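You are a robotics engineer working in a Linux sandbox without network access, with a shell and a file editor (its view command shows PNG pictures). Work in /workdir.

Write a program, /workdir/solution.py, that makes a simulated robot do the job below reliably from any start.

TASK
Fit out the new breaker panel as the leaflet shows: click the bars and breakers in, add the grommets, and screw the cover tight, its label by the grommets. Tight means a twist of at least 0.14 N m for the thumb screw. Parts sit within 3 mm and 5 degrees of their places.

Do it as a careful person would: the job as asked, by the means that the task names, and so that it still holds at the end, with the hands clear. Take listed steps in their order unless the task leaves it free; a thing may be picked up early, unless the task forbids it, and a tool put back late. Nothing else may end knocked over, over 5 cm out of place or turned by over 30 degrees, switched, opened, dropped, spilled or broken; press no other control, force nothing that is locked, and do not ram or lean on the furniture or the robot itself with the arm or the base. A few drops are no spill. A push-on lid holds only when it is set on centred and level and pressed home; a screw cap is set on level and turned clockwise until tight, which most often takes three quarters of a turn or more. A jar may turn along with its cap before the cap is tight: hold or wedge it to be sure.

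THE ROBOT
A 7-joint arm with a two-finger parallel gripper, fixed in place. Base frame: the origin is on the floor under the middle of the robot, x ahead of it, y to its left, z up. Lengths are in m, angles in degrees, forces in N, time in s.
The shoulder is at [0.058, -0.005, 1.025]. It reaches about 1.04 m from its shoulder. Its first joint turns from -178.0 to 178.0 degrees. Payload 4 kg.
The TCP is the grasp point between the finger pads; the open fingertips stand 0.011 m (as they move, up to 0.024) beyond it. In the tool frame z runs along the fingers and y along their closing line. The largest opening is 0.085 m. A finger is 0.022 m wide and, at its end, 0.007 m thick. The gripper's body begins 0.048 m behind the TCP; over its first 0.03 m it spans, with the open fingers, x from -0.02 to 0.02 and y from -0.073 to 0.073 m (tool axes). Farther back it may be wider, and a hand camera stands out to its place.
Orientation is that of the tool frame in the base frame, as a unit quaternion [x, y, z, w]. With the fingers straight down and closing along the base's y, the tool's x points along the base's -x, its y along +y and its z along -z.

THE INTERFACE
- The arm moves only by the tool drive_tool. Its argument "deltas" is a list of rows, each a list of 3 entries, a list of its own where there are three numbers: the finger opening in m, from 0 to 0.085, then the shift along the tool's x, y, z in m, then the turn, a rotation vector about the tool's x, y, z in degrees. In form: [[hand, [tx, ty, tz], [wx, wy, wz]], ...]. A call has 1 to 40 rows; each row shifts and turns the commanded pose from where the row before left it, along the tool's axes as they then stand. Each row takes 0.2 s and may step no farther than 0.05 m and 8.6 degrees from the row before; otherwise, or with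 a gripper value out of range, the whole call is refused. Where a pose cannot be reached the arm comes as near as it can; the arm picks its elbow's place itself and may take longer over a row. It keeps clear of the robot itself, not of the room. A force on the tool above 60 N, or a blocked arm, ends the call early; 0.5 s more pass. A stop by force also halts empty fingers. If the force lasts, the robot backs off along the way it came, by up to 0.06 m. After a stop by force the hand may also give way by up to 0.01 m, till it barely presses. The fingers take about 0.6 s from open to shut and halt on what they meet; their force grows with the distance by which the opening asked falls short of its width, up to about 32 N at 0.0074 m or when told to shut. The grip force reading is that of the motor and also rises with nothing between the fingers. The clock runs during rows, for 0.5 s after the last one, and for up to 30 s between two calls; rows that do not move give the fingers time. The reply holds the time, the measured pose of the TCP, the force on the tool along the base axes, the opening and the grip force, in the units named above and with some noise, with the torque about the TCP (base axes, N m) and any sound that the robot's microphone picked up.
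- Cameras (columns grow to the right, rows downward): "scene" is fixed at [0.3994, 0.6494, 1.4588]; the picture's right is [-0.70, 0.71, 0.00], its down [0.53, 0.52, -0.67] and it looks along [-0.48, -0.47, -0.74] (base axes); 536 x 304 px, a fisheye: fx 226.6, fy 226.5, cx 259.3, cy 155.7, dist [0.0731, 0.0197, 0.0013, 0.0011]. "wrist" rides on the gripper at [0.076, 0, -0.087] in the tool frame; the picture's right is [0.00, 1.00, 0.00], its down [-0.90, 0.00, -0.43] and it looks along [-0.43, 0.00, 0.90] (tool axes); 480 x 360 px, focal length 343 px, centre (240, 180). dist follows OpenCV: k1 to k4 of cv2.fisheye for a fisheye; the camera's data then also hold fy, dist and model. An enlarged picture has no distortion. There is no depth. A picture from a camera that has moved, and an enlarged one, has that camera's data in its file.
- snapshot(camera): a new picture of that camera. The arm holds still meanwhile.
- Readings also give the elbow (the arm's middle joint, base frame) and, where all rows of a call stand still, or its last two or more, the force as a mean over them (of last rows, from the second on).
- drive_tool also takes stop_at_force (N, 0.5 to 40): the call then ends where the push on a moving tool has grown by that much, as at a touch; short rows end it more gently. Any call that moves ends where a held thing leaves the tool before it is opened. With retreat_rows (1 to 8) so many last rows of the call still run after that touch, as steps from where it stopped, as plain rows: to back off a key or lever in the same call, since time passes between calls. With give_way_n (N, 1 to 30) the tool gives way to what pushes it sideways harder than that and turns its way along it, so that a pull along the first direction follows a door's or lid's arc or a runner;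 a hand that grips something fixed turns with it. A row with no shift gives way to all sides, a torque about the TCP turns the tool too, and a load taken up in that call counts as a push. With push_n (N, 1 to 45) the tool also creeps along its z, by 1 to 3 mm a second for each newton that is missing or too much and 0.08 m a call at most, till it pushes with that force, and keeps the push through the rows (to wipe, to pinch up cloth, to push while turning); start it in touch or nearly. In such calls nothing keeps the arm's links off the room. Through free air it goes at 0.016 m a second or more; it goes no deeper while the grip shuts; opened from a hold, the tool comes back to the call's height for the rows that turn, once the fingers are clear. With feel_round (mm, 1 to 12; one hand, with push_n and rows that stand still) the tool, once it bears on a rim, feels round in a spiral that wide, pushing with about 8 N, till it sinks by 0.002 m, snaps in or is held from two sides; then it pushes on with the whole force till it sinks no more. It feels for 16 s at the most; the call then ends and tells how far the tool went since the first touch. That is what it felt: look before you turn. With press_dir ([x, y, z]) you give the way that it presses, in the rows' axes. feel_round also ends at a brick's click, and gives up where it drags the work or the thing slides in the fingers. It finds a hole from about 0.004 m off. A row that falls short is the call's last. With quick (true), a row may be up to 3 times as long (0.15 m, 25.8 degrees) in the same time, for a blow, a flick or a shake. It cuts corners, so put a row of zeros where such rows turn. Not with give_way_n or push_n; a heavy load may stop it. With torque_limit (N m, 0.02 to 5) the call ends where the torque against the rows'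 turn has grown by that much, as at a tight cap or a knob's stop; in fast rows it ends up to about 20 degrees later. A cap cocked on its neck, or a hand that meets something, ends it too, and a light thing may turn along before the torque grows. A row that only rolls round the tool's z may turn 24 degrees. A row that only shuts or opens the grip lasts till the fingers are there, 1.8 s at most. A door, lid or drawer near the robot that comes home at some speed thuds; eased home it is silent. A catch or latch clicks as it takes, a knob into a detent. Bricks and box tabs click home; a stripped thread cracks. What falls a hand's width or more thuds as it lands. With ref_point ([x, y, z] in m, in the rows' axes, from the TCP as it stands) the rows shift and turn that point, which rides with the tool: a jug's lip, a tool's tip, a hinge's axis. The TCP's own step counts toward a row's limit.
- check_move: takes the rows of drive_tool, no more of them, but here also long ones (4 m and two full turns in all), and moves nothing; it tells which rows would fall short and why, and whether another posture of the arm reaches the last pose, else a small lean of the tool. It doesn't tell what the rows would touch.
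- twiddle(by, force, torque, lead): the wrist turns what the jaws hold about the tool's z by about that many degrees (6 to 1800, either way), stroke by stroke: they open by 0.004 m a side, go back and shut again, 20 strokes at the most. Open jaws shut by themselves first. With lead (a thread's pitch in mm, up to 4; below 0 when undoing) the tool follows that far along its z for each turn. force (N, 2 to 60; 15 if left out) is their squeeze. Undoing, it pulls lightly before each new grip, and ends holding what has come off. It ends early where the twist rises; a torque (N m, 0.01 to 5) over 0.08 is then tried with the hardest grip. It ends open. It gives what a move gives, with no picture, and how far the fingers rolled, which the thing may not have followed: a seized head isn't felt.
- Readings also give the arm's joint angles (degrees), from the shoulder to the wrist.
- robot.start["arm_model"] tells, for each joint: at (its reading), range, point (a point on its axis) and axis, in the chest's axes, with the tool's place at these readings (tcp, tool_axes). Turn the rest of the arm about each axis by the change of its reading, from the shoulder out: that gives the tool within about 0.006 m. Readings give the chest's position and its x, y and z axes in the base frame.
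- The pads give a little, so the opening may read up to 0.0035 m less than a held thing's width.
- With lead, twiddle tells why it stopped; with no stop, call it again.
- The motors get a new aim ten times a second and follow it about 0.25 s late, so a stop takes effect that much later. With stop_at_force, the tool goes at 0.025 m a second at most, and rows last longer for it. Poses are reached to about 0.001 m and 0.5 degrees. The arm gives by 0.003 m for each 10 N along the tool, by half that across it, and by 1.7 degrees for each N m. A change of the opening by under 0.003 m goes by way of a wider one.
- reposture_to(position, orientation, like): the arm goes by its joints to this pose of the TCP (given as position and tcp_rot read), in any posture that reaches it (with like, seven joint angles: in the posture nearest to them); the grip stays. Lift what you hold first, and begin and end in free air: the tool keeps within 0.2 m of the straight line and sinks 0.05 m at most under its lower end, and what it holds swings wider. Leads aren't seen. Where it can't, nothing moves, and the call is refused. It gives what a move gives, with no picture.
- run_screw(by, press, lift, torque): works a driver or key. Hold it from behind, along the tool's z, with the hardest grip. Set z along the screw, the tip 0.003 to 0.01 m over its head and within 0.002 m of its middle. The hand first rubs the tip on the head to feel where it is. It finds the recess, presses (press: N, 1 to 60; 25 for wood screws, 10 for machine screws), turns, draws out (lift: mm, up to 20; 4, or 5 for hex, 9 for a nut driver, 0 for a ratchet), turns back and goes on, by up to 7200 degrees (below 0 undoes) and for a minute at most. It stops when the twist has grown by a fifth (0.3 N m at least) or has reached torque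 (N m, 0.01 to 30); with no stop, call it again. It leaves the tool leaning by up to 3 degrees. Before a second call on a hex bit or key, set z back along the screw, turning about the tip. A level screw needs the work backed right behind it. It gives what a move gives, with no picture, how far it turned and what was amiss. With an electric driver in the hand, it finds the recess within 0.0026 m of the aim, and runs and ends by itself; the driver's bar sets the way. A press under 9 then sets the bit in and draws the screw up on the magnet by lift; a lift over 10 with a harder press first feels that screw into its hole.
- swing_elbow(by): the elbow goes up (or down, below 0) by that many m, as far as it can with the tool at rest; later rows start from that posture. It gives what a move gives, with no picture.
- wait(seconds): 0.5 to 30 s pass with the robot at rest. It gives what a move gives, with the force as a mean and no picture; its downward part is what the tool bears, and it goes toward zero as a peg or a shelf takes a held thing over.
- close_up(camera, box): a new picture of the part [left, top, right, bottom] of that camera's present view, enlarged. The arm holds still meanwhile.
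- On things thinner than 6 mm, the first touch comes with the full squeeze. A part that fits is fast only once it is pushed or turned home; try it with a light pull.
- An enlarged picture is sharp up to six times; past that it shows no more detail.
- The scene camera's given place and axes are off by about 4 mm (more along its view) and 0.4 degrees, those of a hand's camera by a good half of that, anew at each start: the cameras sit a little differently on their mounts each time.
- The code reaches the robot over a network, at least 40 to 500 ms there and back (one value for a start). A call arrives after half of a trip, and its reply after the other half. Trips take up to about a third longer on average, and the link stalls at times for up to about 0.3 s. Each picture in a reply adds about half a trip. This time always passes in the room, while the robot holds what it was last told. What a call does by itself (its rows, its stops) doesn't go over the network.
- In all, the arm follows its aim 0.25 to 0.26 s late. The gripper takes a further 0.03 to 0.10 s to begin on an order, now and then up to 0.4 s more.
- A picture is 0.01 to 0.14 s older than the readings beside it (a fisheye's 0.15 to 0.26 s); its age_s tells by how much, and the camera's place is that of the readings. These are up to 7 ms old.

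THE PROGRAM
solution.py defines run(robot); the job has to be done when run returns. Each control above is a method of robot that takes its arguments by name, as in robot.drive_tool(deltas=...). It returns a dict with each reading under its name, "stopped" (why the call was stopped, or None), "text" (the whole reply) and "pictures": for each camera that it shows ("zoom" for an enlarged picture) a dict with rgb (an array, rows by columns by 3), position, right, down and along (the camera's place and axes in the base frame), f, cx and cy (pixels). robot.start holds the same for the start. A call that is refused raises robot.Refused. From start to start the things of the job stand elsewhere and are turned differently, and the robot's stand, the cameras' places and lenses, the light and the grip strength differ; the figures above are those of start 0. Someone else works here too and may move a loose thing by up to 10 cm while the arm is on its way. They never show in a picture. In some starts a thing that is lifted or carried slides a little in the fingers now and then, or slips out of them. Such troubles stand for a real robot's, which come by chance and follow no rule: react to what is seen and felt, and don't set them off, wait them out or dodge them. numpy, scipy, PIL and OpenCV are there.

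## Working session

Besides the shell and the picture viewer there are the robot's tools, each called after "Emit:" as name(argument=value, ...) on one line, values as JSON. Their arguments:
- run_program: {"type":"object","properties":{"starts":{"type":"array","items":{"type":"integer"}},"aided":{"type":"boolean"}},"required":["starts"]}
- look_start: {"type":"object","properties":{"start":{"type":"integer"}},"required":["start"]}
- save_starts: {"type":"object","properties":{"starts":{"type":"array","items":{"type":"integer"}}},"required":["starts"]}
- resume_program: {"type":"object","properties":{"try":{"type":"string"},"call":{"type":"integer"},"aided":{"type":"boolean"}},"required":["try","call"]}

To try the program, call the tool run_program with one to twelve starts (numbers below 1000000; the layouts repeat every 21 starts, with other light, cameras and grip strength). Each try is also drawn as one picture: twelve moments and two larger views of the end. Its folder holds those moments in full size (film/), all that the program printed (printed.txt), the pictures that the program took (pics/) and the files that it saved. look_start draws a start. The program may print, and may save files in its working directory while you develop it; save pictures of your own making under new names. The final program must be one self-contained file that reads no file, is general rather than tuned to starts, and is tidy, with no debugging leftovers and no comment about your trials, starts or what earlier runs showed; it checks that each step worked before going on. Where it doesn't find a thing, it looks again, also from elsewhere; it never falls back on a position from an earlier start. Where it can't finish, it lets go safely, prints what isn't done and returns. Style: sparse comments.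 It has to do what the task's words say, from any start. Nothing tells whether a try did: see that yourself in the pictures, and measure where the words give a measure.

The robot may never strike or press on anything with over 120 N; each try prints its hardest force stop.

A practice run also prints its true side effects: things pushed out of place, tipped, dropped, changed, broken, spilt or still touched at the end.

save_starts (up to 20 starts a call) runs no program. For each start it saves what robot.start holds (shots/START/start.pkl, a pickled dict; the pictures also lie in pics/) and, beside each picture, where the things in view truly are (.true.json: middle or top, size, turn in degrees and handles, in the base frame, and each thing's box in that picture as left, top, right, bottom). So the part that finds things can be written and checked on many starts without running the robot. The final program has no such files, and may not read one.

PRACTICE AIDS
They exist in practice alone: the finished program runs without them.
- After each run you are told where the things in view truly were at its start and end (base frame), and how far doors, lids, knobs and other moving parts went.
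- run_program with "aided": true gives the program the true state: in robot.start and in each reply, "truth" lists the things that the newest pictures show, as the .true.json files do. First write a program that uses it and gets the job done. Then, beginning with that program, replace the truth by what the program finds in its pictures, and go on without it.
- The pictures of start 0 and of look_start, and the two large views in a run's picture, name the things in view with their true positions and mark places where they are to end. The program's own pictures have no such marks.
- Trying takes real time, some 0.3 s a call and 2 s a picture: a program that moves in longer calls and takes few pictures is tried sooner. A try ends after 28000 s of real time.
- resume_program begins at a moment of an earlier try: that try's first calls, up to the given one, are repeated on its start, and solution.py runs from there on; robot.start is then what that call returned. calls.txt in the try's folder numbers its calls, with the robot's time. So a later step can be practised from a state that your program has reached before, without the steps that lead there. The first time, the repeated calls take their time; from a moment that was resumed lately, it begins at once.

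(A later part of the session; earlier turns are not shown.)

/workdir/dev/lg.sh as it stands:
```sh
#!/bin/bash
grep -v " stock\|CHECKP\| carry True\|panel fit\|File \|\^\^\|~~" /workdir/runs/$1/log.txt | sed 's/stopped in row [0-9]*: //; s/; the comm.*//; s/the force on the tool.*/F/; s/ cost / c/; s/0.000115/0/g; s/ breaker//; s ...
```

Emit:
run_program(starts=[212,213,214,215,216,217,218,219,220,221,223,224])

```text
start 212: the program ran to its end; ended at 1427 s after 773 calls; force stops 0; side effects: none; picture: runs/026_start212/film.png
truly, at the start (base frame, m): cable grommet middle [0.393, -0.396, 0.752], turned 22.0 degrees; cable grommet middle [0.412, -0.477, 0.752], turned -86.0 degrees; cable grommet middle [0.52, -0.553, 0.752], turned -23.0 degrees; panel cover middle [0.469, -0.753, 0.762], turned 96.0 degrees; neutral bar middle [0.31, -0.25, 0.748], turned -86.0 degrees; ground bar middle [0.391, -0.261, 0.748], turned 112.0 degrees; main breaker middle [0.366, -0.102, 0.775], turned -112.0 degrees; double breaker middle [0.372, -0.015, 0.775], turned 124.0 degrees; breaker middle [0.701, -0.105, 0.775], turned -65.0 degrees; breaker middle [0.485, -0.107, 0.775], turned -96.0 degrees; breaker middle [0.431, 0.098, 0.775], turned 44.0 degrees; breaker middle [0.477, -0.013, 0.775], turned -88.0 degrees; breaker middle [0.614, -0.02, 0.775], turned -92.0 degrees; breaker middle [0.706, -0.006, 0.775], turned -18.0 degrees; breaker middle [0.589, -0.128, 0.775], turned 43.0 degrees; breaker middle [0.481, -0.054, 0.775], turned -89.0 degrees
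truly, at the end (base frame, m): cable grommet middle [0.446, -0.27, 0.794], turned 90.0 degrees; cable grommet middle [0.447, -0.35, 0.794], turned -90.0 degrees; cable grommet middle [0.447, -0.43, 0.794], turned -90.0 degrees; panel cover middle [0.54, -0.351, 0.818], turned -90.0 degrees; main breaker middle [0.54, -0.255, 0.789], turned -90.0 degrees; double breaker middle [0.54, -0.293, 0.789], turned -90.0 degrees; breaker middle [0.54, -0.322, 0.789], turned -90.0 degrees; breaker middle [0.54, -0.341, 0.789], turned -90.0 degrees; breaker middle [0.54, -0.436, 0.789], turned -90.0 degrees; breaker middle [0.54, -0.398, 0.789], turned -89.0 degrees; breaker middle [0.54, -0.379, 0.789], turned -90.0 degrees; breaker middle [0.54, -0.455, 0.789], turned -90.0 degrees; breaker middle [0.54, -0.36, 0.789], turned -90.0 degrees; breaker middle [0.54, -0.417, 0.789], turned -90.0 degrees; thumb screw middle [0.458, -0.203, 0.81], turned -39.0 degrees; thumb screw middle [0.458, -0.497, 0.81], turned -123.0 degrees
The panel is fitted out and its cover is tight.

start 213: the program ran to its end; ended at 1686 s after 899 calls; force stops 0; side effects: none; picture: runs/026_start213/film.png
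truly, at the start (base frame, m): cable grommet middle [0.342, -0.446, 0.752], turned -159.0 degrees; cable grommet middle [0.406, -0.466, 0.752], turned -179.0 degrees; cable grommet middle [0.393, -0.604, 0.752], turned -99.0 degrees; panel cover middle [0.432, -0.836, 0.763], turned 79.0 degrees; neutral bar middle [0.329, -0.331, 0.748], turned 49.0 degrees; ground bar middle [0.427, -0.296, 0.748], turned -98.0 degrees; main breaker middle [0.343, -0.192, 0.775], turned -52.0 degrees; double breaker middle [0.337, -0.065, 0.775], turned 149.0 degrees; breaker middle [0.713, -0.238, 0.775], turned -115.0 degrees; breaker middle [0.513, -0.233, 0.775], turned 149.0 degrees; breaker middle [0.449, -0.014, 0.775], turned -151.0 degrees; breaker middle [0.503, -0.116, 0.775], turned -85.0 degrees; breaker middle [0.563, 0.047, 0.775], turned -60.0 degrees; breaker middle [0.648, -0.058, 0.775], turned 131.0 degrees; breaker middle [0.62, -0.169, 0.775], turned -62.0 degrees; breaker middle [0.441, -0.164, 0.775], turned -92.0 degrees
truly, at the end (base frame, m): panel cover middle [0.539, -0.449, 0.818], turned -90.0 degrees; main breaker middle [0.54, -0.355, 0.789], turned -90.0 degrees; double breaker middle [0.54, -0.393, 0.789], turned -90.0 degrees; breaker middle [0.54, -0.422, 0.789], turned -90.0 degrees; breaker middle [0.54, -0.441, 0.789], turned -90.0 degrees; breaker middle [0.54, -0.536, 0.789], turned -90.0 degrees; breaker middle [0.54, -0.479, 0.789], turned -90.0 degrees; breaker middle [0.54, -0.498, 0.789], turned -90.0 degrees; breaker middle [0.54, -0.555, 0.789], turned -90.0 degrees; breaker middle [0.54, -0.46, 0.789], turned -90.0 degrees; breaker middle [0.54, -0.517, 0.789], turned -90.0 degrees; thumb screw middle [0.458, -0.303, 0.81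], turned -161.0 degrees; thumb screw middle [0.458, -0.597, 0.81], turned -163.0 degrees; thumb screw middle [0.622, -0.303, 0.81], turned 96.0 degrees
The panel is fitted out and its cover is tight.

start 214: the program ran to its end; ended at 1493 s after 773 calls; force stops 0; side effects: none; picture: runs/026_start214/film.png
truly, at the start (base frame, m): cable grommet middle [0.586, 0.05, 0.752], turned -62.0 degrees; cable grommet middle [0.644, 0.01, 0.752], turned -37.0 degrees; cable grommet middle [0.678, -0.07, 0.752], turned 3.0 degrees; panel cover middle [0.913, -0.133, 0.77], turned 89.0 degrees; neutral bar middle [0.422, 0.069, 0.748], turned -38.0 degrees; ground bar middle [0.508, 0.115, 0.748], turned -61.0 degrees; main breaker middle [0.365, 0.235, 0.775], turned 111.0 degrees; double breaker middle [0.238, 0.361, 0.775], turned -148.0 degrees; breaker middle [0.511, 0.358, 0.775], turned 131.0 degrees; breaker middle [0.52, 0.299, 0.775], turned 128.0 degrees; breaker middle [0.312, 0.423, 0.775], turned -5.0 degrees; breaker middle [0.381, 0.391, 0.775], turned -32.0 degrees; breaker middle [0.461, 0.552, 0.775], turned 128.0 degrees; breaker middle [0.647, 0.561, 0.775], turned -98.0 degrees; breaker middle [0.621, 0.365, 0.775], turned -48.0 degrees; breaker middle [0.469, 0.405, 0.775], turned -44.0 degrees
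truly, at the end (base frame, m): cable grommet middle [0.542, 0.161, 0.794], turned -45.0 degrees; cable grommet middle [0.599, 0.104, 0.794], turned -45.0 degrees; cable grommet middle [0.656, 0.048, 0.794], turned -45.0 degrees; panel cover middle [0.663, 0.17, 0.818], turned -45.0 degrees; main breaker middle [0.597, 0.237, 0.789], turned -45.0 degrees; double breaker middle [0.624, 0.21, 0.789], turned -45.0 degrees; breaker middle [0.644, 0.19, 0.789], turned -45.0 degrees; breaker middle [0.658, 0.177, 0.789], turned -45.0 degrees; breaker middle [0.725, 0.11, 0.789], turned -45.0 degrees; breaker middle [0.685, 0.15, 0.789], turned -45.0 degrees; breaker middle [0.698, 0.136, 0.789], turned -45.0 degrees; breaker middle [0.739, 0.096, 0.789], turned -45.0 degrees; breaker middle [0.671, 0.163, 0.789], turned -45.0 degrees; breaker middle [0.712, 0.123, 0.789], turned -45.0 degrees; thumb screw middle [0.503, 0.216, 0.81], turned -43.0 degrees; thumb screw middle [0.711, 0.008, 0.81], turned -60.0 degrees
The panel is fitted out and its cover is tight.

start 215: the program ran to its end; ended at 1576 s after 756 calls; force stops 0; side effects: none; picture: runs/026_start215/film.png
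truly, at the start (base frame, m): cable grommet middle [0.542, 0.046, 0.752], turned -30.0 degrees; cable grommet middle [0.71, -0.04, 0.752], turned -55.0 degrees; cable grommet middle [0.653, -0.034, 0.752], turned -156.0 degrees; panel cover middle [0.845, -0.095, 0.77], turned 45.0 degrees; neutral bar middle [0.412, 0.146, 0.748], turned -43.0 degrees; ground bar middle [0.479, 0.143, 0.748], turned 132.0 degrees; main breaker middle [0.354, 0.276, 0.775], turned -131.0 degrees; double breaker middle [0.216, 0.353, 0.775], turned -40.0 degrees; breaker middle [0.541, 0.486, 0.775], turned -121.0 degrees; breaker middle [0.471, 0.285, 0.775], turned -18.0 degrees; breaker middle [0.385, 0.549, 0.775], turned 79.0 degrees; breaker middle [0.311, 0.344, 0.775], turned -32.0 degrees; breaker middle [0.506, 0.415, 0.775], turned 108.0 degrees; breaker middle [0.413, 0.465, 0.775], turned -28.0 degrees; breaker middle [0.63, 0.375, 0.775], turned -126.0 degrees; breaker middle [0.398, 0.356, 0.775], turned -35.0 degrees
truly, at the end (base frame, m): cable grommet middle [0.542, 0.16, 0.794], turned -45.0 degrees; cable grommet middle [0.655, 0.048, 0.794], turned -45.0 degrees; cable grommet middle [0.599, 0.104, 0.794], turned 135.0 degrees; panel cover middle [0.664, 0.17, 0.818], turned -45.0 degrees; main breaker middle [0.597, 0.237, 0.789], turned -45.0 degrees; double breaker middle [0.624, 0.21, 0.789], turned -45.0 degrees; breaker middle [0.685, 0.15, 0.789], turned -45.0 degrees; breaker middle [0.658, 0.177, 0.789], turned -45.0 degrees; breaker middle [0.725, 0.11, 0.789], turned -45.0 degrees; breaker middle [0.698, 0.136, 0.789], turned -45.0 degrees; breaker middle [0.644, 0.19, 0.789], turned -45.0 degrees; breaker middle [0.739, 0.096, 0.789], turned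 -45.0 degrees; breaker middle [0.671, 0.163, 0.789], turned -45.0 degrees; breaker middle [0.712, 0.123, 0.789], turned -45.0 degrees; thumb screw middle [0.827, 0.124, 0.81], turned -82.0 degrees; thumb screw middle [0.711, 0.008, 0.81], turned 116.0 degrees
The panel is fitted out and its cover is tight.

start 216: the program ran to its end; ended at 1422 s after 745 calls; force stops 0; side effects: none; picture: runs/026_start216/film.png
truly, at the start (base frame, m): cable grommet middle [0.58, 0.137, 0.752], turned 34.0 degrees; cable grommet middle [0.609, 0.052, 0.752], turned -102.0 degrees; cable grommet middle [0.741, -0.026, 0.752], turned -3.0 degrees; panel cover middle [0.878, -0.092, 0.77], turned 44.0 degrees; neutral bar middle [0.459, 0.129, 0.748], turned -41.0 degrees; ground bar middle [0.505, 0.222, 0.748], turned -65.0 degrees; main breaker middle [0.361, 0.254, 0.775], turned 94.0 degrees; double breaker middle [0.298, 0.339, 0.775], turned -114.0 degrees; breaker middle [0.581, 0.503, 0.775], turned 155.0 degrees; breaker middle [0.501, 0.312, 0.775], turned 46.0 degrees; breaker middle [0.286, 0.458, 0.775], turned 100.0 degrees; breaker middle [0.412, 0.385, 0.775], turned 133.0 degrees; breaker middle [0.47, 0.614, 0.775], turned 19.0 degrees; breaker middle [0.517, 0.535, 0.775], turned 99.0 degrees; breaker middle [0.607, 0.398, 0.775], turned -152.0 degrees; breaker middle [0.423, 0.334, 0.775], turned -41.0 degrees
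truly, at the end (base frame, m): cable grommet middle [0.578, 0.196, 0.794], turned -45.0 degrees; cable grommet middle [0.634, 0.139, 0.794], turned -45.0 degrees; cable grommet middle [0.691, 0.083, 0.794], turned -45.0 degrees; panel cover middle [0.7, 0.204, 0.818], turned -45.0 degrees; main breaker middle [0.633, 0.272, 0.789], turned -45.0 degrees; double breaker middle [0.66, 0.246, 0.789], turned -45.0 degrees; breaker middle [0.68, 0.225, 0.789], turned -46.0 degrees; breaker middle [0.693, 0.212, 0.789], turned -45.0 degrees; breaker middle [0.76, 0.145, 0.789], turned -45.0 degrees; breaker middle [0.72, 0.185, 0.789], turned -45.0 degrees; breaker middle [0.734, 0.172, 0.789], turned -45.0 degrees; breaker middle [0.774, 0.131, 0.789], turned -45.0 degrees; breaker middle [0.707, 0.199, 0.789], turned -45.0 degrees; breaker middle [0.747, 0.158, 0.789], turned -45.0 degrees; thumb screw middle [0.538, 0.251, 0.81], turned -8.0 degrees; thumb screw middle [0.654, 0.367, 0.81], turned 74.0 degrees
The panel is fitted out and its cover is tight.

start 217: the program ran to its end; ended at 1642 s after 822 calls; force stops 0; side effects: none; picture: runs/026_start217/film.png
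truly, at the start (base frame, m): cable grommet middle [0.381, -0.463, 0.752], turned -130.0 degrees; cable grommet middle [0.402, -0.524, 0.752], turned 72.0 degrees; cable grommet middle [0.404, -0.611, 0.752], turned 33.0 degrees; panel cover middle [0.503, -0.847, 0.752], turned -83.0 degrees; neutral bar middle [0.352, -0.345, 0.748], turned -89.0 degrees; ground bar middle [0.407, -0.359, 0.748], turned -100.0 degrees; main breaker middle [0.332, -0.179, 0.775], turned 167.0 degrees; double breaker middle [0.386, -0.082, 0.775], turned -89.0 degrees; breaker middle [0.704, -0.194, 0.775], turned -92.0 degrees; breaker middle [0.457, -0.231, 0.775], turned -55.0 degrees; breaker middle [0.473, -0.007, 0.775], turned -118.0 degrees; breaker middle [0.57, -0.124, 0.775], turned -10.0 degrees; breaker middle [0.692, -0.004, 0.775], turned 133.0 degrees; breaker middle [0.648, -0.107, 0.775], turned -122.0 degrees; breaker middle [0.647, -0.276, 0.775], turned -148.0 degrees; breaker middle [0.437, -0.134, 0.775], turned -92.0 degrees
truly, at the end (base frame, m): cable grommet middle [0.447, -0.45, 0.794], turned 90.0 degrees; cable grommet middle [0.447, -0.531, 0.794], turned 90.0 degrees; panel cover middle [0.541, -0.45, 0.818], turned -90.0 degrees; main breaker middle [0.54, -0.355, 0.789], turned -90.0 degrees; double breaker middle [0.54, -0.393, 0.789], turned -90.0 degrees; breaker middle [0.54, -0.422, 0.789], turned -90.0 degrees; breaker middle [0.54, -0.441, 0.789], turned -90.0 degrees; breaker middle [0.54, -0.536, 0.789], turned -90.0 degrees; breaker middle [0.54, -0.479, 0.789], turned -90.0 degrees; breaker middle [0.54, -0.498, 0.789], turned -90.0 degrees; breaker middle [0.54, -0.555, 0.789], turned -90.0 degrees; breaker middle [0.54, -0.46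, 0.789], turned -90.0 degrees; breaker middle [0.54, -0.517, 0.789], turned -90.0 degrees; thumb screw middle [0.458, -0.303, 0.81], turned -68.0 degrees; thumb screw middle [0.622, -0.303, 0.81], turned 60.0 degrees; thumb screw middle [0.458, -0.597, 0.81], turned -74.0 degrees
The panel is fitted out and its cover is tight.

start 218: the program ran to its end; ended at 1623 s after 839 calls; force stops 0; side effects: none; picture: runs/026_start218/film.png
truly, at the start (base frame, m): cable grommet middle [0.584, 0.14, 0.752], turned 32.0 degrees; cable grommet middle [0.59, 0.079, 0.752], turned 19.0 degrees; cable grommet middle [0.641, 0.115, 0.752], turned 150.0 degrees; panel cover middle [0.856, -0.065, 0.77], turned 38.0 degrees; neutral bar middle [0.391, 0.184, 0.748], turned 137.0 degrees; ground bar middle [0.51, 0.149, 0.748], turned -39.0 degrees; main breaker middle [0.384, 0.299, 0.775], turned -14.0 degrees; double breaker middle [0.198, 0.412, 0.775], turned -131.0 degrees; breaker middle [0.545, 0.513, 0.775], turned -114.0 degrees; breaker middle [0.452, 0.38, 0.775], turned -55.0 degrees; breaker middle [0.269, 0.506, 0.775], turned -23.0 degrees; breaker middle [0.359, 0.449, 0.775], turned -65.0 degrees; breaker middle [0.578, 0.619, 0.775], turned 47.0 degrees; breaker middle [0.47, 0.5, 0.775], turned -144.0 degrees; breaker middle [0.551, 0.407, 0.775], turned 147.0 degrees; breaker middle [0.418, 0.436, 0.775], turned -38.0 degrees
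truly, at the end (base frame, m): cable grommet middle [0.599, 0.175, 0.794], turned -45.0 degrees; cable grommet middle [0.656, 0.118, 0.794], turned 135.0 degrees; panel cover middle [0.665, 0.239, 0.818], turned -45.0 degrees; main breaker middle [0.597, 0.308, 0.789], turned -45.0 degrees; double breaker middle [0.624, 0.281, 0.789], turned -45.0 degrees; breaker middle [0.644, 0.261, 0.789], turned -45.0 degrees; breaker middle [0.658, 0.247, 0.789], turned -45.0 degrees; breaker middle [0.725, 0.18, 0.789], turned -45.0 degrees; breaker middle [0.685, 0.221, 0.789], turned -45.0 degrees; breaker middle [0.698, 0.207, 0.789], turned -45.0 degrees; breaker middle [0.739, 0.167, 0.789], turned -45.0 degrees; breaker middle [0.671, 0.234, 0.789], turned -45.0 degrees; breaker middle [0.712, 0.194, 0.789], turned -45.0 degrees; thumb screw middle [0.503, 0.287, 0.81], turned -98.0 degrees; thumb screw middle [0.827, 0.195, 0.81], turned 71.0 degrees; thumb screw middle [0.619, 0.403, 0.81], turned -26.0 degrees
Stopped: the cover is not in its place.
The panel is fitted out and its cover is tight.

start 219: the program ran to its end; ended at 1920 s after 877 calls; force stops 0; side effects: none; picture: runs/026_start219/film.png
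truly, at the start (base frame, m): cable grommet middle [0.675, 0.101, 0.752], turned -160.0 degrees; cable grommet middle [0.705, 0.062, 0.752], turned -98.0 degrees; cable grommet middle [0.741, 0.019, 0.752], turned -76.0 degrees; panel cover middle [0.916, 0.013, 0.77], turned -136.0 degrees; neutral bar middle [0.499, 0.173, 0.748], turned -47.0 degrees; ground bar middle [0.594, 0.215, 0.748], turned -36.0 degrees; main breaker middle [0.414, 0.315, 0.775], turned -48.0 degrees; double breaker middle [0.351, 0.383, 0.775], turned -82.0 degrees; breaker middle [0.573, 0.531, 0.775], turned 76.0 degrees; breaker middle [0.507, 0.279, 0.775], turned -43.0 degrees; breaker middle [0.282, 0.465, 0.775], turned -145.0 degrees; breaker middle [0.432, 0.466, 0.775], turned -60.0 degrees; breaker middle [0.402, 0.622, 0.775], turned -168.0 degrees; breaker middle [0.517, 0.501, 0.775], turned 33.0 degrees; breaker middle [0.6, 0.44, 0.775], turned 132.0 degrees; breaker middle [0.531, 0.363, 0.775], turned -36.0 degrees
truly, at the end (base frame, m): cable grommet middle [0.613, 0.231, 0.794], turned 135.0 degrees; cable grommet middle [0.669, 0.175, 0.794], turned -45.0 degrees; cable grommet middle [0.725, 0.118, 0.794], turned -45.0 degrees; panel cover middle [0.735, 0.241, 0.818], turned -45.0 degrees; main breaker middle [0.668, 0.308, 0.789], turned -45.0 degrees; double breaker middle [0.695, 0.281, 0.789], turned -45.0 degrees; breaker middle [0.715, 0.261, 0.789], turned -45.0 degrees; breaker middle [0.729, 0.247, 0.789], turned -45.0 degrees; breaker middle [0.796, 0.18, 0.789], turned -44.0 degrees; breaker middle [0.755, 0.221, 0.789], turned -45.0 degrees; breaker middle [0.769, 0.207, 0.789], turned -44.0 degrees; breaker middle [0.809, 0.167, 0.789],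 turned -45.0 degrees; breaker middle [0.742, 0.234, 0.789], turned -45.0 degrees; breaker middle [0.782, 0.194, 0.789], turned -45.0 degrees; thumb screw middle [0.573, 0.287, 0.81], turned -44.0 degrees; thumb screw middle [0.689, 0.403, 0.81], turned -158.0 degrees
The panel is fitted out and its cover is tight.

start 220: the program ran to its end; ended at 1814 s after 604 calls; force stops 0; side effects: none; picture: runs/026_start220/film.png
truly, at the start (base frame, m): cable grommet middle [0.338, -0.343, 0.752], turned -170.0 degrees; cable grommet middle [0.378, -0.47, 0.752], turned 59.0 degrees; cable grommet middle [0.376, -0.559, 0.752], turned -66.0 degrees; panel cover middle [0.449, -0.732, 0.77], turned -2.0 degrees; neutral bar middle [0.3, -0.267, 0.748], turned -90.0 degrees; ground bar middle [0.361, -0.245, 0.748], turned -91.0 degrees; main breaker middle [0.329, -0.113, 0.775], turned 139.0 degrees; double breaker middle [0.29, 0.103, 0.775], turned -20.0 degrees; breaker middle [0.527, -0.03, 0.775], turned -93.0 degrees; breaker middle [0.476, -0.129, 0.775], turned -78.0 degrees; breaker middle [0.383, 0.06, 0.775], turned 11.0 degrees; breaker middle [0.283, -0.027, 0.775], turned -97.0 degrees; breaker middle [0.456, 0.038, 0.775], turned 133.0 degrees; breaker middle [0.658, -0.008, 0.775], turned 155.0 degrees; breaker middle [0.618, -0.1, 0.775], turned -52.0 degrees; breaker middle [0.404, -0.03, 0.775], turned 107.0 degrees
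truly, at the end (base frame, m): cable grommet middle [0.397, -0.271, 0.794], turned -90.0 degrees; cable grommet middle [0.397, -0.43, 0.794], turned 90.0 degrees; cable grommet middle [0.398, -0.35, 0.794], turned -90.0 degrees; panel cover middle [0.491, -0.35, 0.818], turned -90.0 degrees; main breaker middle [0.49, -0.255, 0.789], turned -90.0 degrees; double breaker middle [0.49, -0.293, 0.789], turned -90.0 degrees; breaker middle [0.49, -0.322, 0.789], turned -90.0 degrees; breaker middle [0.49, -0.341, 0.789], turned -90.0 degrees; breaker middle [0.49, -0.436, 0.789], turned -90.0 degrees; breaker middle [0.49, -0.379, 0.789], turned -90.0 degrees; breaker middle [0.49, -0.398, 0.789], turned -90.0 degrees; breaker middle [0.49, -0.455, 0.789], turned -91.0 degrees; breaker middle [0.49, -0.36, 0.789], turned -90.0 degrees; breaker middle [0.49, -0.417, 0.789], turned -90.0 degrees; thumb screw middle [0.285, -0.422, 0.757], turned -90.0 degrees; thumb screw middle [0.285, -0.468, 0.757], turned -90.0 degrees
Stopped: a thumb screw is nowhere to be found.
Not done: thumb screw not fitted, thumb screw not fitted, thumb screw not fitted, thumb screw not fitted.

start 221: the program ran to its end; ended at 2939 s after 1134 calls; force stops 0; side effects: none; picture: runs/026_start221/film.png
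truly, at the start (base frame, m): cable grommet middle [0.676, 0.037, 0.752], turned -45.0 degrees; cable grommet middle [0.765, -0.083, 0.752], turned -166.0 degrees; panel cover middle [0.993, -0.17, 0.77], turned 68.0 degrees; neutral bar middle [0.533, 0.047, 0.748], turned 116.0 degrees; ground bar middle [0.569, 0.104, 0.748], turned -35.0 degrees; main breaker middle [0.4, 0.231, 0.775], turned 112.0 degrees; double breaker middle [0.308, 0.35, 0.775], turned 35.0 degrees; breaker middle [0.605, 0.393, 0.775], turned -63.0 degrees; breaker middle [0.558, 0.259, 0.775], turned -22.0 degrees; breaker middle [0.427, 0.355, 0.775], turned 142.0 degrees; breaker middle [0.48, 0.334, 0.775], turned -62.0 degrees; breaker middle [0.472, 0.432, 0.775], turned 80.0 degrees; breaker middle [0.564, 0.46, 0.775], turned -153.0 degrees; breaker middle [0.677, 0.322, 0.775], turned 67.0 degrees; breaker middle [0.505, 0.286, 0.775], turned -51.0 degrees
truly, at the end (base frame, m): cable grommet middle [0.649, 0.125, 0.794], turned -45.0 degrees; cable grommet middle [0.762, 0.012, 0.794], turned -45.0 degrees; cable grommet middle [0.705, 0.068, 0.794], turned 135.0 degrees; panel cover middle [0.771, 0.135, 0.818], turned -45.0 degrees; main breaker middle [0.704, 0.202, 0.789], turned -45.0 degrees; double breaker middle [0.73, 0.175, 0.789], turned -45.0 degrees; breaker middle [0.751, 0.155, 0.789], turned -45.0 degrees; breaker middle [0.764, 0.141, 0.789], turned -45.0 degrees; breaker middle [0.831, 0.074, 0.789], turned -45.0 degrees; breaker middle [0.791, 0.114, 0.789], turned -45.0 degrees; breaker middle [0.804, 0.101, 0.789], turned -45.0 degrees; breaker middle [0.845, 0.06, 0.789], turned -45.0 degrees; breaker middle [0.777, 0.128, 0.789], turned -46.0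 degrees; breaker middle [0.818, 0.087, 0.789], turned -45.0 degrees; thumb screw middle [0.817, -0.028, 0.81], turned 0.0 degrees; thumb screw middle [0.609, 0.18, 0.81], turned -105.0 degrees
The panel is fitted out and its cover is tight.

start 223: the program ran to its end; ended at 1875 s after 903 calls; force stops 0; side effects: none; picture: runs/026_start223/film.png
truly, at the start (base frame, m): cable grommet middle [0.605, 0.075, 0.752], turned 92.0 degrees; cable grommet middle [0.763, 0.02, 0.752], turned -55.0 degrees; cable grommet middle [0.685, -0.11, 0.752], turned -155.0 degrees; panel cover middle [0.951, -0.082, 0.77], turned 42.0 degrees; neutral bar middle [0.49, 0.163, 0.748], turned 125.0 degrees; ground bar middle [0.543, 0.193, 0.748], turned -45.0 degrees; main breaker middle [0.366, 0.245, 0.775], turned -115.0 degrees; double breaker middle [0.251, 0.363, 0.775], turned -62.0 degrees; breaker middle [0.622, 0.469, 0.775], turned -23.0 degrees; breaker middle [0.5, 0.322, 0.775], turned -110.0 degrees; breaker middle [0.335, 0.44, 0.775], turned -44.0 degrees; breaker middle [0.405, 0.398, 0.775], turned -43.0 degrees; breaker middle [0.433, 0.579, 0.775], turned -173.0 degrees; breaker middle [0.546, 0.578, 0.775], turned -58.0 degrees; breaker middle [0.543, 0.407, 0.775], turned 174.0 degrees; breaker middle [0.503, 0.477, 0.775], turned -25.0 degrees
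truly, at the end (base frame, m): cable grommet middle [0.69, 0.083, 0.794], turned -45.0 degrees; cable grommet middle [0.634, 0.139, 0.794], turned -45.0 degrees; panel cover middle [0.7, 0.204, 0.818], turned -45.0 degrees; main breaker middle [0.633, 0.272, 0.789], turned -45.0 degrees; double breaker middle [0.66, 0.246, 0.789], turned -45.0 degrees; breaker middle [0.68, 0.225, 0.789], turned -45.0 degrees; breaker middle [0.693, 0.212, 0.789], turned -45.0 degrees; breaker middle [0.76, 0.145, 0.789], turned -45.0 degrees; breaker middle [0.72, 0.185, 0.789], turned -45.0 degrees; breaker middle [0.734, 0.172, 0.789], turned -45.0 degrees; breaker middle [0.774, 0.131, 0.789], turned -45.0 degrees; breaker middle [0.707, 0.199, 0.789], turned -45.0 degrees; breaker middle [0.747, 0.158, 0.789], turned -45.0 degrees; thumb screw middle [0.654, 0.367, 0.81], turned 50.0 degrees; thumb screw middle [0.538, 0.251, 0.81], turned 59.0 degrees; thumb screw middle [0.746, 0.043, 0.81], turned 152.0 degrees
The panel is fitted out and its cover is tight.

start 224: the program ran to its end; ended at 2037 s after 1019 calls; force stops 0; side effects: none; picture: runs/026_start224/film.png
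truly, at the start (base frame, m): cable grommet middle [0.67, 0.013, 0.752], turned -36.0 degrees; cable grommet middle [0.695, -0.037, 0.752], turned -31.0 degrees; cable grommet middle [0.801, -0.181, 0.752], turned -47.0 degrees; panel cover middle [1.017, -0.172, 0.765], turned -51.0 degrees; neutral bar middle [0.581, -0.092, 0.748], turned 134.0 degrees; ground bar middle [0.582, -0.008, 0.748], turned -28.0 degrees; main breaker middle [0.503, 0.119, 0.775], turned 137.0 degrees; double breaker middle [0.398, 0.159, 0.775], turned 7.0 degrees; breaker middle [0.623, 0.25, 0.775], turned -137.0 degrees; breaker middle [0.582, 0.162, 0.775], turned -113.0 degrees; breaker middle [0.341, 0.256, 0.775], turned -38.0 degrees; breaker middle [0.471, 0.262, 0.775], turned -51.0 degrees; breaker middle [0.507, 0.414, 0.775], turned -67.0 degrees; breaker middle [0.629, 0.392, 0.775], turned -74.0 degrees; breaker middle [0.691, 0.293, 0.775], turned 78.0 degrees; breaker middle [0.519, 0.23, 0.775], turned -31.0 degrees
truly, at the end (base frame, m): cable grommet middle [0.649, 0.055, 0.794], turned -45.0 degrees; cable grommet middle [0.705, -0.002, 0.794], turned -45.0 degrees; cable grommet middle [0.761, -0.059, 0.794], turned -45.0 degrees; panel cover middle [0.77, 0.064, 0.818], turned -45.0 degrees; main breaker middle [0.704, 0.131, 0.789], turned -45.0 degrees; double breaker middle [0.73, 0.104, 0.789], turned -45.0 degrees; breaker middle [0.751, 0.084, 0.789], turned -44.0 degrees; breaker middle [0.764, 0.071, 0.789], turned -45.0 degrees; breaker middle [0.831, 0.004, 0.789], turned -45.0 degrees; breaker middle [0.791, 0.044, 0.789], turned -45.0 degrees; breaker middle [0.804, 0.03, 0.789], turned -45.0 degrees; breaker middle [0.845, -0.01, 0.789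], turned -45.0 degrees; breaker middle [0.777, 0.057, 0.789], turned -45.0 degrees; breaker middle [0.818, 0.017, 0.789], turned -44.0 degrees; thumb screw middle [0.609, 0.11, 0.81], turned 102.0 degrees; thumb screw middle [0.817, -0.098, 0.81], turned -57.0 degrees
The panel is fitted out and its cover is tight.
```

```bash
cd /workdir/dev; for n in 212 213 214 215 216 217 218 219 220 221 223 224; do echo "== $n (layout $((n%21)))"; ./lg.sh 026_start$n | grep  "move cover\|slide \|DROP\|MISHAP\|snatch\|holes\|travel st" | cut -c1-130 | head -24; done
```

```text
== 212 (layout 2)
371 617/95 move cover [-400.0 50.0 6.6] c4.93 w 0.008 hold [9.3 52.0 30.1] [-0.5 0 -0.866] lean 29.9 30
394 655/98 move cover final c1.23 w 0.008 hold [2.2 52.0 31.1] [-0.131 0 -0.991] lean 7.12 7.5
419 700/100  holes [1.5 -0.6 1.2 0.9 0.5 0.3 1.5 0.5 0.6 0.9 -0.6 1.0]
771 1422/112  holes [-0.399 0.289 0.643 0.003 -0.428 0.517 -0.398 -0.429 0.936 0.002 0.290 0.224]
== 213 (layout 3)
98 203/67  DROP main [-227.4 -88.3 129.7] 0.0329 thud
99 204/67 MISHAP the main slipped out of the fingers
131 267/90 travel stopped fell short
345 608/111 MISHAP the grommet was missed
422 732/139 move cover [-400.0 50.0 6.6] c6.17 w 0.008 hold [27.3 52.0 30.0] [-0.707 0 -0.707] lean 45.4 45
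443 774/142 move cover final c1.28 w 0.008 hold [-2.2 52.0 31.1] [0.131 0 -0.991] lean 7.59 7.5
469 816/145  holes [-1.2 0.6 0.5 -0.2 -1.2 1.1 -1.2 -1.2 0.8 -0.2 0.6 0.8]
897 1680/156  holes [0.6 -1.6 0.3 -0.4 0.3 0.7 0.6 0.3 -0.2 -0.4 -1.6 1.2]
== 214 (layout 4)
391 656/129 slide cover 226 0.07 0.004 [0.9 1.0 1.0 1.1 1.1] 0.179 from [359.4 -68.0 17.9] [-21.2 -21.2 0.0] [0.278 0.264 -0.924] 
410 706/149 move cover final c3.49 w 0.008 hold [-4.0 52.0 29.9] [-0.259 0 -0.966] lean 15.9 15
430 753/151  holes [-0.3 0.7 0.6 -0.5 1.1 0.5 -0.3 1.1 0.5 -0.5 0.7 0.6]
771 1488/167  holes [0.1 -1.6 -0.4 -0.1 -1.2 0.9 0.1 -1.2 -1.7 -0.1 -1.6 2.2]
== 215 (layout 5)
331 604/92 move cover final c1.27 w 0.008 hold [-4.3 52.0 29.9] [0.259 0 -0.966] lean 15.1 15
353 642/94  holes [1.8 -1.4 -0.5 0.5 0.9 0.4 1.8 0.9 0.4 0.5 -1.4 -0.5]
353 642/94 MISHAP the cover is not in its place
353 642/95 move cover final c0.00313 w 0.008 hold [0.0 52.0 27.8] [0 0 -1.0] lean 0.189 0
376 678/97  holes [-0.4 -1.4 0.1 -1.4 0.5 0.4 -0.4 0.5 -0.0 -1.4 -1.4 0.5]
442 786/105 MISHAP the thumb screw is not where it was
754 1570/167  holes [0.317 -0.012 0.183 0.430 -0.211 0.218 0.318 -0.211 0.149 0.429 -0.011 0.252]
== 216 (layout 6)
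52 119/61 MISHAP the ground bar is not where it was
340 586/116 move cover final c1.77 w 0.008 hold [-6.7 52.0 30.1] [0.383 0 -0.924] lean 22.5 22.5
364 624/118  holes [0.7 -1.1 1.4 0.4 -0.7 0.4 0.7 -0.7 0.2 0.4 -1.1 1.6]
743 1417/134  holes [0.097 0.044 0.929 -0.097 0.389 0.432 0.096 0.390 0.674 -0.096 0.044 0.687]
== 217 (layout 7)
50 117/69 slide ground bar 71 0.012 0.004 [0.747 0.747 0.747 0.919 0.919] 0.0911 from [-98.9 -133.6 11.6] [-21.2 -21.2 0.0] [-0.11
362 661/125 move cover [-400.0 50.0 6.6] c7.51 w 0.008 hold [-26.4 52.0 29.2] [0.866 0 -0.5] lean 60 60
384 704/128 move cover final c0.66 w 0.008 hold [-2.2 52.0 31.1] [0.131 0 -0.991] lean 7.49 7.5
386 711/128 MISHAP the cover is not where it was
395 732/145 move cover final c0.659 w 0.008 hold [-2.2 52.0 31.1] [0.131 0 -0.991] lean 7.61 7.5
416 778/148  holes [0.9 0.3 0.1 0.4 1.2 0.6 0.9 1.2 0.6 0.4 0.3 0.1]
820 1636/159  holes [-0.274 0.057 0.008 -0.029 -0.382 0.729 -0.273 -0.382 0.363 -0.030 0.057 0.374]
== 218 (layout 8)
177 317/75  DROP red [-91.4 4.9 145.8] 0.0336 
178 319/75 MISHAP the red slipped out of the fingers
287 524/112  DROP yellow [-164.4 7.9 137.1] 0.0338 thud
288 526/112 MISHAP the yellow slipped out of the fingers
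378 667/165 slide grommet 45 0.03 0.004 [0.789 0.807 0.875 0.875 0.893] 0.3 from [76.0 -116.8 15.2] [-0.0 -30.0 0.0] [-0.042 0.277
439 812/197 move cover final c1.38 w 0.008 hold [-4.3 52.0 29.9] [0.259 0 -0.966] lean 15.1 15
464 850/200  holes [0.8 1.5 0.2 1.6 -0.1 0.7 0.8 -0.1 0.3 1.6 1.5 0.6]
837 1618/215  holes [0.3 -2.5 -0.1 -0.9 -0.3 1.0 0.3 -0.3 0.6 -0.9 -2.5 0.4]
== 219 (layout 9)
50 124/78 slide ground bar 47 0.012 0.004 [1.5 1.5 1.8 1.8 2.2] 0.0911 from [-108.4 -121.8 12.0] [-0.0 -60.0 0.0] [-0.183 0.4 -0.8
386 774/145 move cover [-400.0 -25.0 6.6] c9.57 w 0.008 hold [35.5 52.0 25.3] [-0.866 0 -0.5] lean 59.9 60
407 830/151 move cover final c2.41 w 0.008 hold [-13.2 52.0 31.2] [0.609 0 -0.793] lean 37.6 37.5
432 879/154  holes [-0.430 0.187 0.327 -0.125 -0.360 0.172 -0.431 -0.360 -0.062 -0.125 0.187 0.562]
875 1915/168  holes [-0.173 0.030 0.549 -0.141 -0.027 0.304 -0.174 -0.027 0.040 -0.141 0.030 0.814]
== 220 (layout 10)
39 100/51 MISHAP the neutral bar was missed
68 167/87 slide ground bar 46 0.012 0.004 [1.1 1.3 1.3 1.5 1.7] 0.229 from [-103.1 -129.1 11.4] [0.0 -30.0 0.0] [-0.185 0.348 -0.9
269 543/134  DROP blue [-76.2 0.4 141.7] 0.0335 
270 544/134 MISHAP the blue slipped out of the fingers
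373 736/181 slide grommet 51 0.013 0.004 [0.780 0.796 0.810 0.838 0.853] 5.31e-16 from [135.4 -121.7 12.3] [42.4 -42.4 0.0] [-0.55
418 846/204 move cover final c2.1 w 0.008 hold [-12.0 52.0 29.6] [0.609 0 -0.793] lean 37.5 37.5
440 895/207  holes [0.1 0.7 0.2 -0.5 1.6 0.0 0.1 1.6 0.2 -0.5 0.7 0.1]
447 908/208  DROP thumb screw [-39.5 -174.7 75.5] 0.0076 thud
448 910/208 MISHAP the thumb screw slipped out of the fingers
== 221 (layout 11)
116 468/276  DROP neutral bar [-80.4 -157.0 85.7] 0 
117 470/276 MISHAP the neutral bar slipped out of the fingers
137 528/299 MISHAP the neutral bar was missed
403 1113/368  DROP blue [-299.5 -12.3 94.8] 0.0334 
404 1115/368 MISHAP the blue slipped out of the fingers
413 1136/388 MISHAP the blue was not reached
413 1136/393 MISHAP the blue was not reached
450 1232/406  DROP blue [-227.9 -1.7 124.5] 0.0332 
451 1234/406 MISHAP the blue slipped out of the fingers
563 1480/451 slide grommet 21 0.013 0.004 [1.4 1.6 3.8 3.9 13.4] 0.581 from [208.9 -26.4 21.8] [42.4 -42.4 0.0] [0.366 0.228 -0.90
565 1496/451 MISHAP the grommet is not where it was
574 1516/471 slide grommet 22 0.013 0.004 [1.5 1.5 1.8 3.8 3.8] 0.573 from [210.7 -24.9 19.1] [42.4 -42.4 0.0] [0.302 0.265 -0.916
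622 1632/492 slide cover 120 0.07 0.004 [1.6 1.8 1.9 2.7 2.8] 0.454 from [326.8 -77.4 21.9] [-49.5 -49.5 0.0] [0.560 0.240 -0.793]
642 1684/509 move cover final c1.95 w 0.008 hold [-12.0 52.0 29.6] [0.609 0 -0.793] lean 32.7 37.5
662 1733/511  holes [0.9 0.4 -0.1 1.2 -0.2 0.3 0.9 -0.2 0.0 1.2 0.4 0.1]
735 1897/530 MISHAP the thumb screw was not reached
735 1897/532 MISHAP the thumb screw was not reached
1132 2933/549  holes [-0.8 -0.6 0.1 -1.7 1.0 0.3 -0.8 1.0 -0.1 -1.7 -0.6 0.5]
== 223 (layout 13)
51 121/75 slide ground bar 22 0.012 0.004 [1.3 1.3 1.5 2.4 2.4] 0.0911 from [-173.7 -118.7 9.1] [0.0 -60.0 0.0] [0.217 0.107 -0.97
343 648/150 slide grommet 35 0.013 0.004 [0.482 0.503 0.565 0.587 0.719] 0.0882 from [192.8 -89.8 13.6] [30.0 -0.0 0.0] [0.055 0.0
388 756/175 move cover [-400.0 100.0 6.6] c6.6 w 0.008 hold [-24.6 52.0 28.2] [0.866 0 -0.5] lean 58.6 60
410 797/178 move cover final c1.4 w 0.008 hold [-4.8 52.0 31.8] [0.259 0 -0.966] lean 14.9 15
435 838/180  holes [0.7 0.5 0.3 1.3 -0.6 0.0 0.7 -0.6 -0.1 1.3 0.5 0.3]
465 887/184  DROP thumb screw [157.5 -98.7 108.6] 0.0074 
466 888/184 MISHAP the thumb screw slipped out of the fingers
498 979/229  DROP thumb screw [-201.6 -80.3 107.2] 0.0072 
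499 980/229 MISHAP the thumb screw slipped out of the fingers
901 1870/272  holes [-0.417 0.093 -0.042 -0.222 -0.261 0.269 -0.419 -0.260 -0.070 -0.220 0.092 0.298]
== 224 (layout 14)
381 646/114 slide cover 8 0 0 [4.5 6.3 12.8 14.0 inf] 1.74 from [278.1 15.1 12.1] [-5.9 -57.7 0.0] [0.430 0.521 -0.738] to [329.2 
401 692/139 slide cover 29 0 0 [3.2 4.2 4.9 5.1 5.7] 1.46 from [273.7 -38.1 11.3] [1.3 -22.0 0.0] [0.401 0.439 -0.804] to [334.7 -
421 744/159 move cover [-400.0 -25.0 6.6] c7.85 w 0.008 hold [-33.5 52.0 29.6] [0.793 0 -0.609] lean 52.6 52.5
430 770/161  DROP cover [104.6 -32.6 130.8] 0 
431 771/161 MISHAP the cover slipped out of the fingers
440 791/181 move cover [-400.0 -25.0 6.6] c5.52 w 0.008 hold [17.2 52.0 27.2] [-0.793 0 -0.609] lean 41.3 52.5
461 839/184 move cover final c1.04 w 0.008 hold [-7.4 52.0 32.0] [0.383 0 -0.924] lean 22.8 22.5
486 876/187  holes [-0.6 -0.4 1.0 -0.7 -0.2 0.6 -0.6 -0.2 0.8 -0.7 -0.4 0.8]
510 917/190 MISHAP the thumb screw is not where it was
562 1023/225 slide thumb screw 56 0.019 0.004 [1.2 1.2 1.2 1.2 1.5] 0.46 from [262.1 -161.3 13.7] [-60.0 -0.0 0.0] [0.379 0.075 -0
582 1084/267 slide thumb screw 52 0.019 0.004 [1.2 1.3 1.6 1.7 1.7] 0.46 from [252.7 -157.0 13.7] [-60.0 -0.0 0.0] [0.187 0.522 -0
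628 1202/290 travel stopped fell short
1017 2032/296  holes [0.226 -0.070 0.558 0.202 -0.027 0.565 0.226 -0.027 0.583 0.202 -0.070 0.539]
```

```bash
cd /workdir/dev; ./lg.sh 026_start220 | grep -v "review\|fixture\|twins" | sed -n '/FILLED 15/,$p' | awk '!/^    hunt/ || !(p~/^    hunt/) {print} {p=$0}' | grep -v "/[0-9]* $" | cut -c1-150 | head -50
```

```text
440 895/207 FILLED 15
440 895/208 move thumb screw final c0.52 w 0.019 hold [-0.3 0.1 43.7] [0.224 -0.129 -0.966] lean 15 15
442 900/208  inspect thumb screw 0.721 0.798 0.502 [-0.245 0.143 0] 0.0464
446 906/208  grip 18.6 [-0.121 0.281 -0.074] [0 0.150 0.080]
447 908/208  carry False [0.2 -0.3 -0.2] [0.0787 0.132 0.132 0.132 0.125] the held thing left the tool
447 908/208  DROP thumb screw [-39.5 -174.7 75.5] 0.0076 thud
448 910/208 MISHAP the thumb screw slipped out of the fingers
    hunt thumb screw [-147.6 -84.8 73.9] [0.085 -0.370 -0.925] [49.7 23.2 27.6 8.2 45.1] 9.37 
    hunt thumb screw [-146.7 -81.8 65.0] [-0.812 0.399 0.427] [55.3 -2.7 26.1 4.7 39.3] 9.16 
    hunt thumb screw [-144.2 -81.0 72.0] [0.032 0.102 -0.994] [41.8 30.1 14.3 10.8 60.3] 9.15 
    hunt thumb screw [-173.8 -13.3 12.9] [0.374 -0.336 0.864] [53.2 13.9 22.6 4.1 19.6] -3.44 
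    hunt thumb screw [-147.3 44.2 58.3] [-0.980 -0.099 0.175] [63.3 44.1 37.6 6.5 15.2] 6.95 
    hunt thumb screw [-150.3 83.9 73.2] [0.344 -0.024 -0.939] [33.9 36.9 15.2 8.5 64.7] 9.39 
    hunt thumb screw [-157.3 -78.2 58.8] [-0.162 -0.675 0.720] [48.5 33.8 24.4 12.7 45.5] 11.9 
    hunt thumb screw [-248.0 -18.8 76.7] [-0.921 0 0.391] [8.8 83.1 -0.1 3.6 8.9] -30 
    hunt thumb screw [-594.7 -285.1 76.7] [-0.921 0 0.391] [91.3 -100.0 87.6 4.0 8.0] -30 
    hunt thumb screw [-530.4 -326.2 78.4] [-0.966 -0.259 0] [53.8 58.4 29.6 4.5 7.1] -30 
    hunt thumb screw [-466.1 -255.9 76.7] [-0.921 0 0.391] [50.4 35.6 28.9 3.3 8.0] -30 
    hunt thumb screw [-149.2 -79.9 53.2] [0.039 -0.043 0.998] [0.0 45.1 4.7 5.5 0.4] 9.04 
    hunt thumb screw [279.7 -273.9 9.6] [0.810 0.122 0.574] [51.4 17.2 26.0 4.3 19.2] -30 
    hunt thumb screw [233.1 -168.2 83.1] [0.029 -0.210 -0.977] [61.5 14.3 18.3 3.8 14.7] -30 
    hunt thumb screw [163.7 -206.1 16.3] [0 0 1.0] [80.6 -0.9 58.1 13.7 34.4] 8.66 
    hunt thumb screw [172.9 -35.8 76.7] [-0.921 0 0.391] [31.7 68.1 12.2 10.1 29.5] -7.63 
    hunt thumb screw [52.3 -44.6 89.9] [-0.557 0.272 -0.785] [70.2 74.2 6.4 13.9 27.7] -2.09 
    hunt thumb screw [43.6 -60.7 63.6] [-0.774 -0.632 -0.030] [83.2 14.4 25.4 16.6 37.9] 10.9 
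    hunt thumb screw [41.3 -57.0 68.1] [0.678 0.4 0.616] [63.2 -13.2 23.4 13.6 97.3] 8.38 
    hunt thumb screw [393.1 -291.0 7.3] [-0.921 0 0.391] [55.2 41.1 12.3 3.5 10.7] -30 
    hunt thumb screw [313.8 -309.0 15.5] [-0.240 0.042 -0.970] [76.8 -25.8 52.7 2.1 5.8] -30 
    hunt thumb screw [369.0 -36.0 9.6] [0.662 -0.478 0.577] [15.5 74.4 0.6 2.6 8.5] -30 
    hunt thumb screw [210.8 230.1 76.7] [-0.921 0 0.391] [40.6 78.3 20.9 8.8 11.6] -9.69 
    hunt thumb screw [151.5 77.3 72.8] [-0.167 0.164 -0.972] [40.2 54.6 13.3 10.3 43.3] 8.68 
    hunt thumb screw [152.4 -83.5 73.0] [0.183 -0.234 -0.955] [47.6 22.5 20.8 7.2 48.2] 10.2 
    hunt thumb screw [92.2 -60.9 68.3] [-0.774 0.005 0.633] [67.9 8.1 22.1 10.5 38.8] 5.22 
    hunt thumb screw [92.1 -60.6 68.7] [-0.716 -0.026 0.698] [62.7 7.5 17.2 18.0 79.9] 4.24 
    hunt thumb screw [91.8 -47.2 67.9] [0.687 -0.363 0.630] [61.7 1.7 20.7 21.6 112.5] 8.27 
    hunt thumb screw [-147.3 -80.7 64.9] [-0.783 -0.339 0.521] [63.6 29.3 23.3 7.3 21.0] 9.5 
    hunt thumb screw [-145.1 -85.0 66.5] [0.956 -0.232 0.178] [47.1 5.2 17.5 2.7 29.9] 11 
    hunt thumb screw [-223.0 237.1 7.3] [-0.921 0 0.391] [38.1 81.4 15.8 9.6 29.0] -21.6 
    hunt thumb screw [-147.9 92.7 77.3] [-0.108 -0.599 -0.793] [41.9 48.9 14.3 10.0 58.5] 9.56 
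    hunt thumb screw [-402.7 166.5 76.7] [-0.921 0 0.391] [15.1 77.5 -0.0 2.2 8.9] -30 
    hunt thumb screw [-318.4 311.2 78.5] [-1.0 0 0] [42.2 82.4 11.3 11.8 25.4] -30 
    hunt thumb screw [-229.7 372.7 12.2] [0.003 -0.599 0.801] [44.2 65.3 28.5 16.4 37.9] -30 
    hunt thumb screw [-232.6 370.8 15.1] [0.834 0.101 -0.543] [39.3 85.5 17.2 11.2 31.2] -30 
    hunt thumb screw [-229.7 370.2 9.6] [-0.794 -0.185 0.579] [43.9 82.8 28.9 21.3 42.9] -30 
    hunt thumb screw [234.4 263.6 78.8] [0.887 -0.126 -0.445] [36.7 52.1 7.2 4.3 25.0] -30 
```

```bash
cd /workdir; ls; wc -l src/*.py; ls runs | tail -15; cat dev/build.sh; cat dev/lg.sh
```

```text
dev
my
pics
runs
shots
solution.py
src
start0
   210 src/a_geometry.py
   195 src/b_shapes.py
   379 src/c_vision.py
   166 src/d_arm.py
   433 src/e_scene.py
   357 src/f_grips.py
   467 src/g_job.py
  2207 total
025_start209
025_start210
025_start211
026_start212
026_start213
026_start214
026_start215
026_start216
026_start217
026_start218
026_start219
026_start220
026_start221
026_start223
026_start224
#!/bin/bash
cd /workdir; cat src/*.py dev/hook.py "$@" > solution.py; python3 -c "import ast;ast.parse(open('solution.py').read())" && wc -l solution.py
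#!/bin/bash
grep -v " stock\|CHECKP\| carry True\|panel fit\|File \|\^\^\|~~" /workdir/runs/$1/log.txt | sed 's/stopped in row [0-9]*: //; s/; the comm.*//; s/the force on the tool.*/F/; s/ cost / c/; s/0.000115/0/g; s/ breaker//; s/-0\.000/0/g; s/0\.000/0/g; s/\(\.[0-9]\)00/\1/g' | cut -c1-170
```

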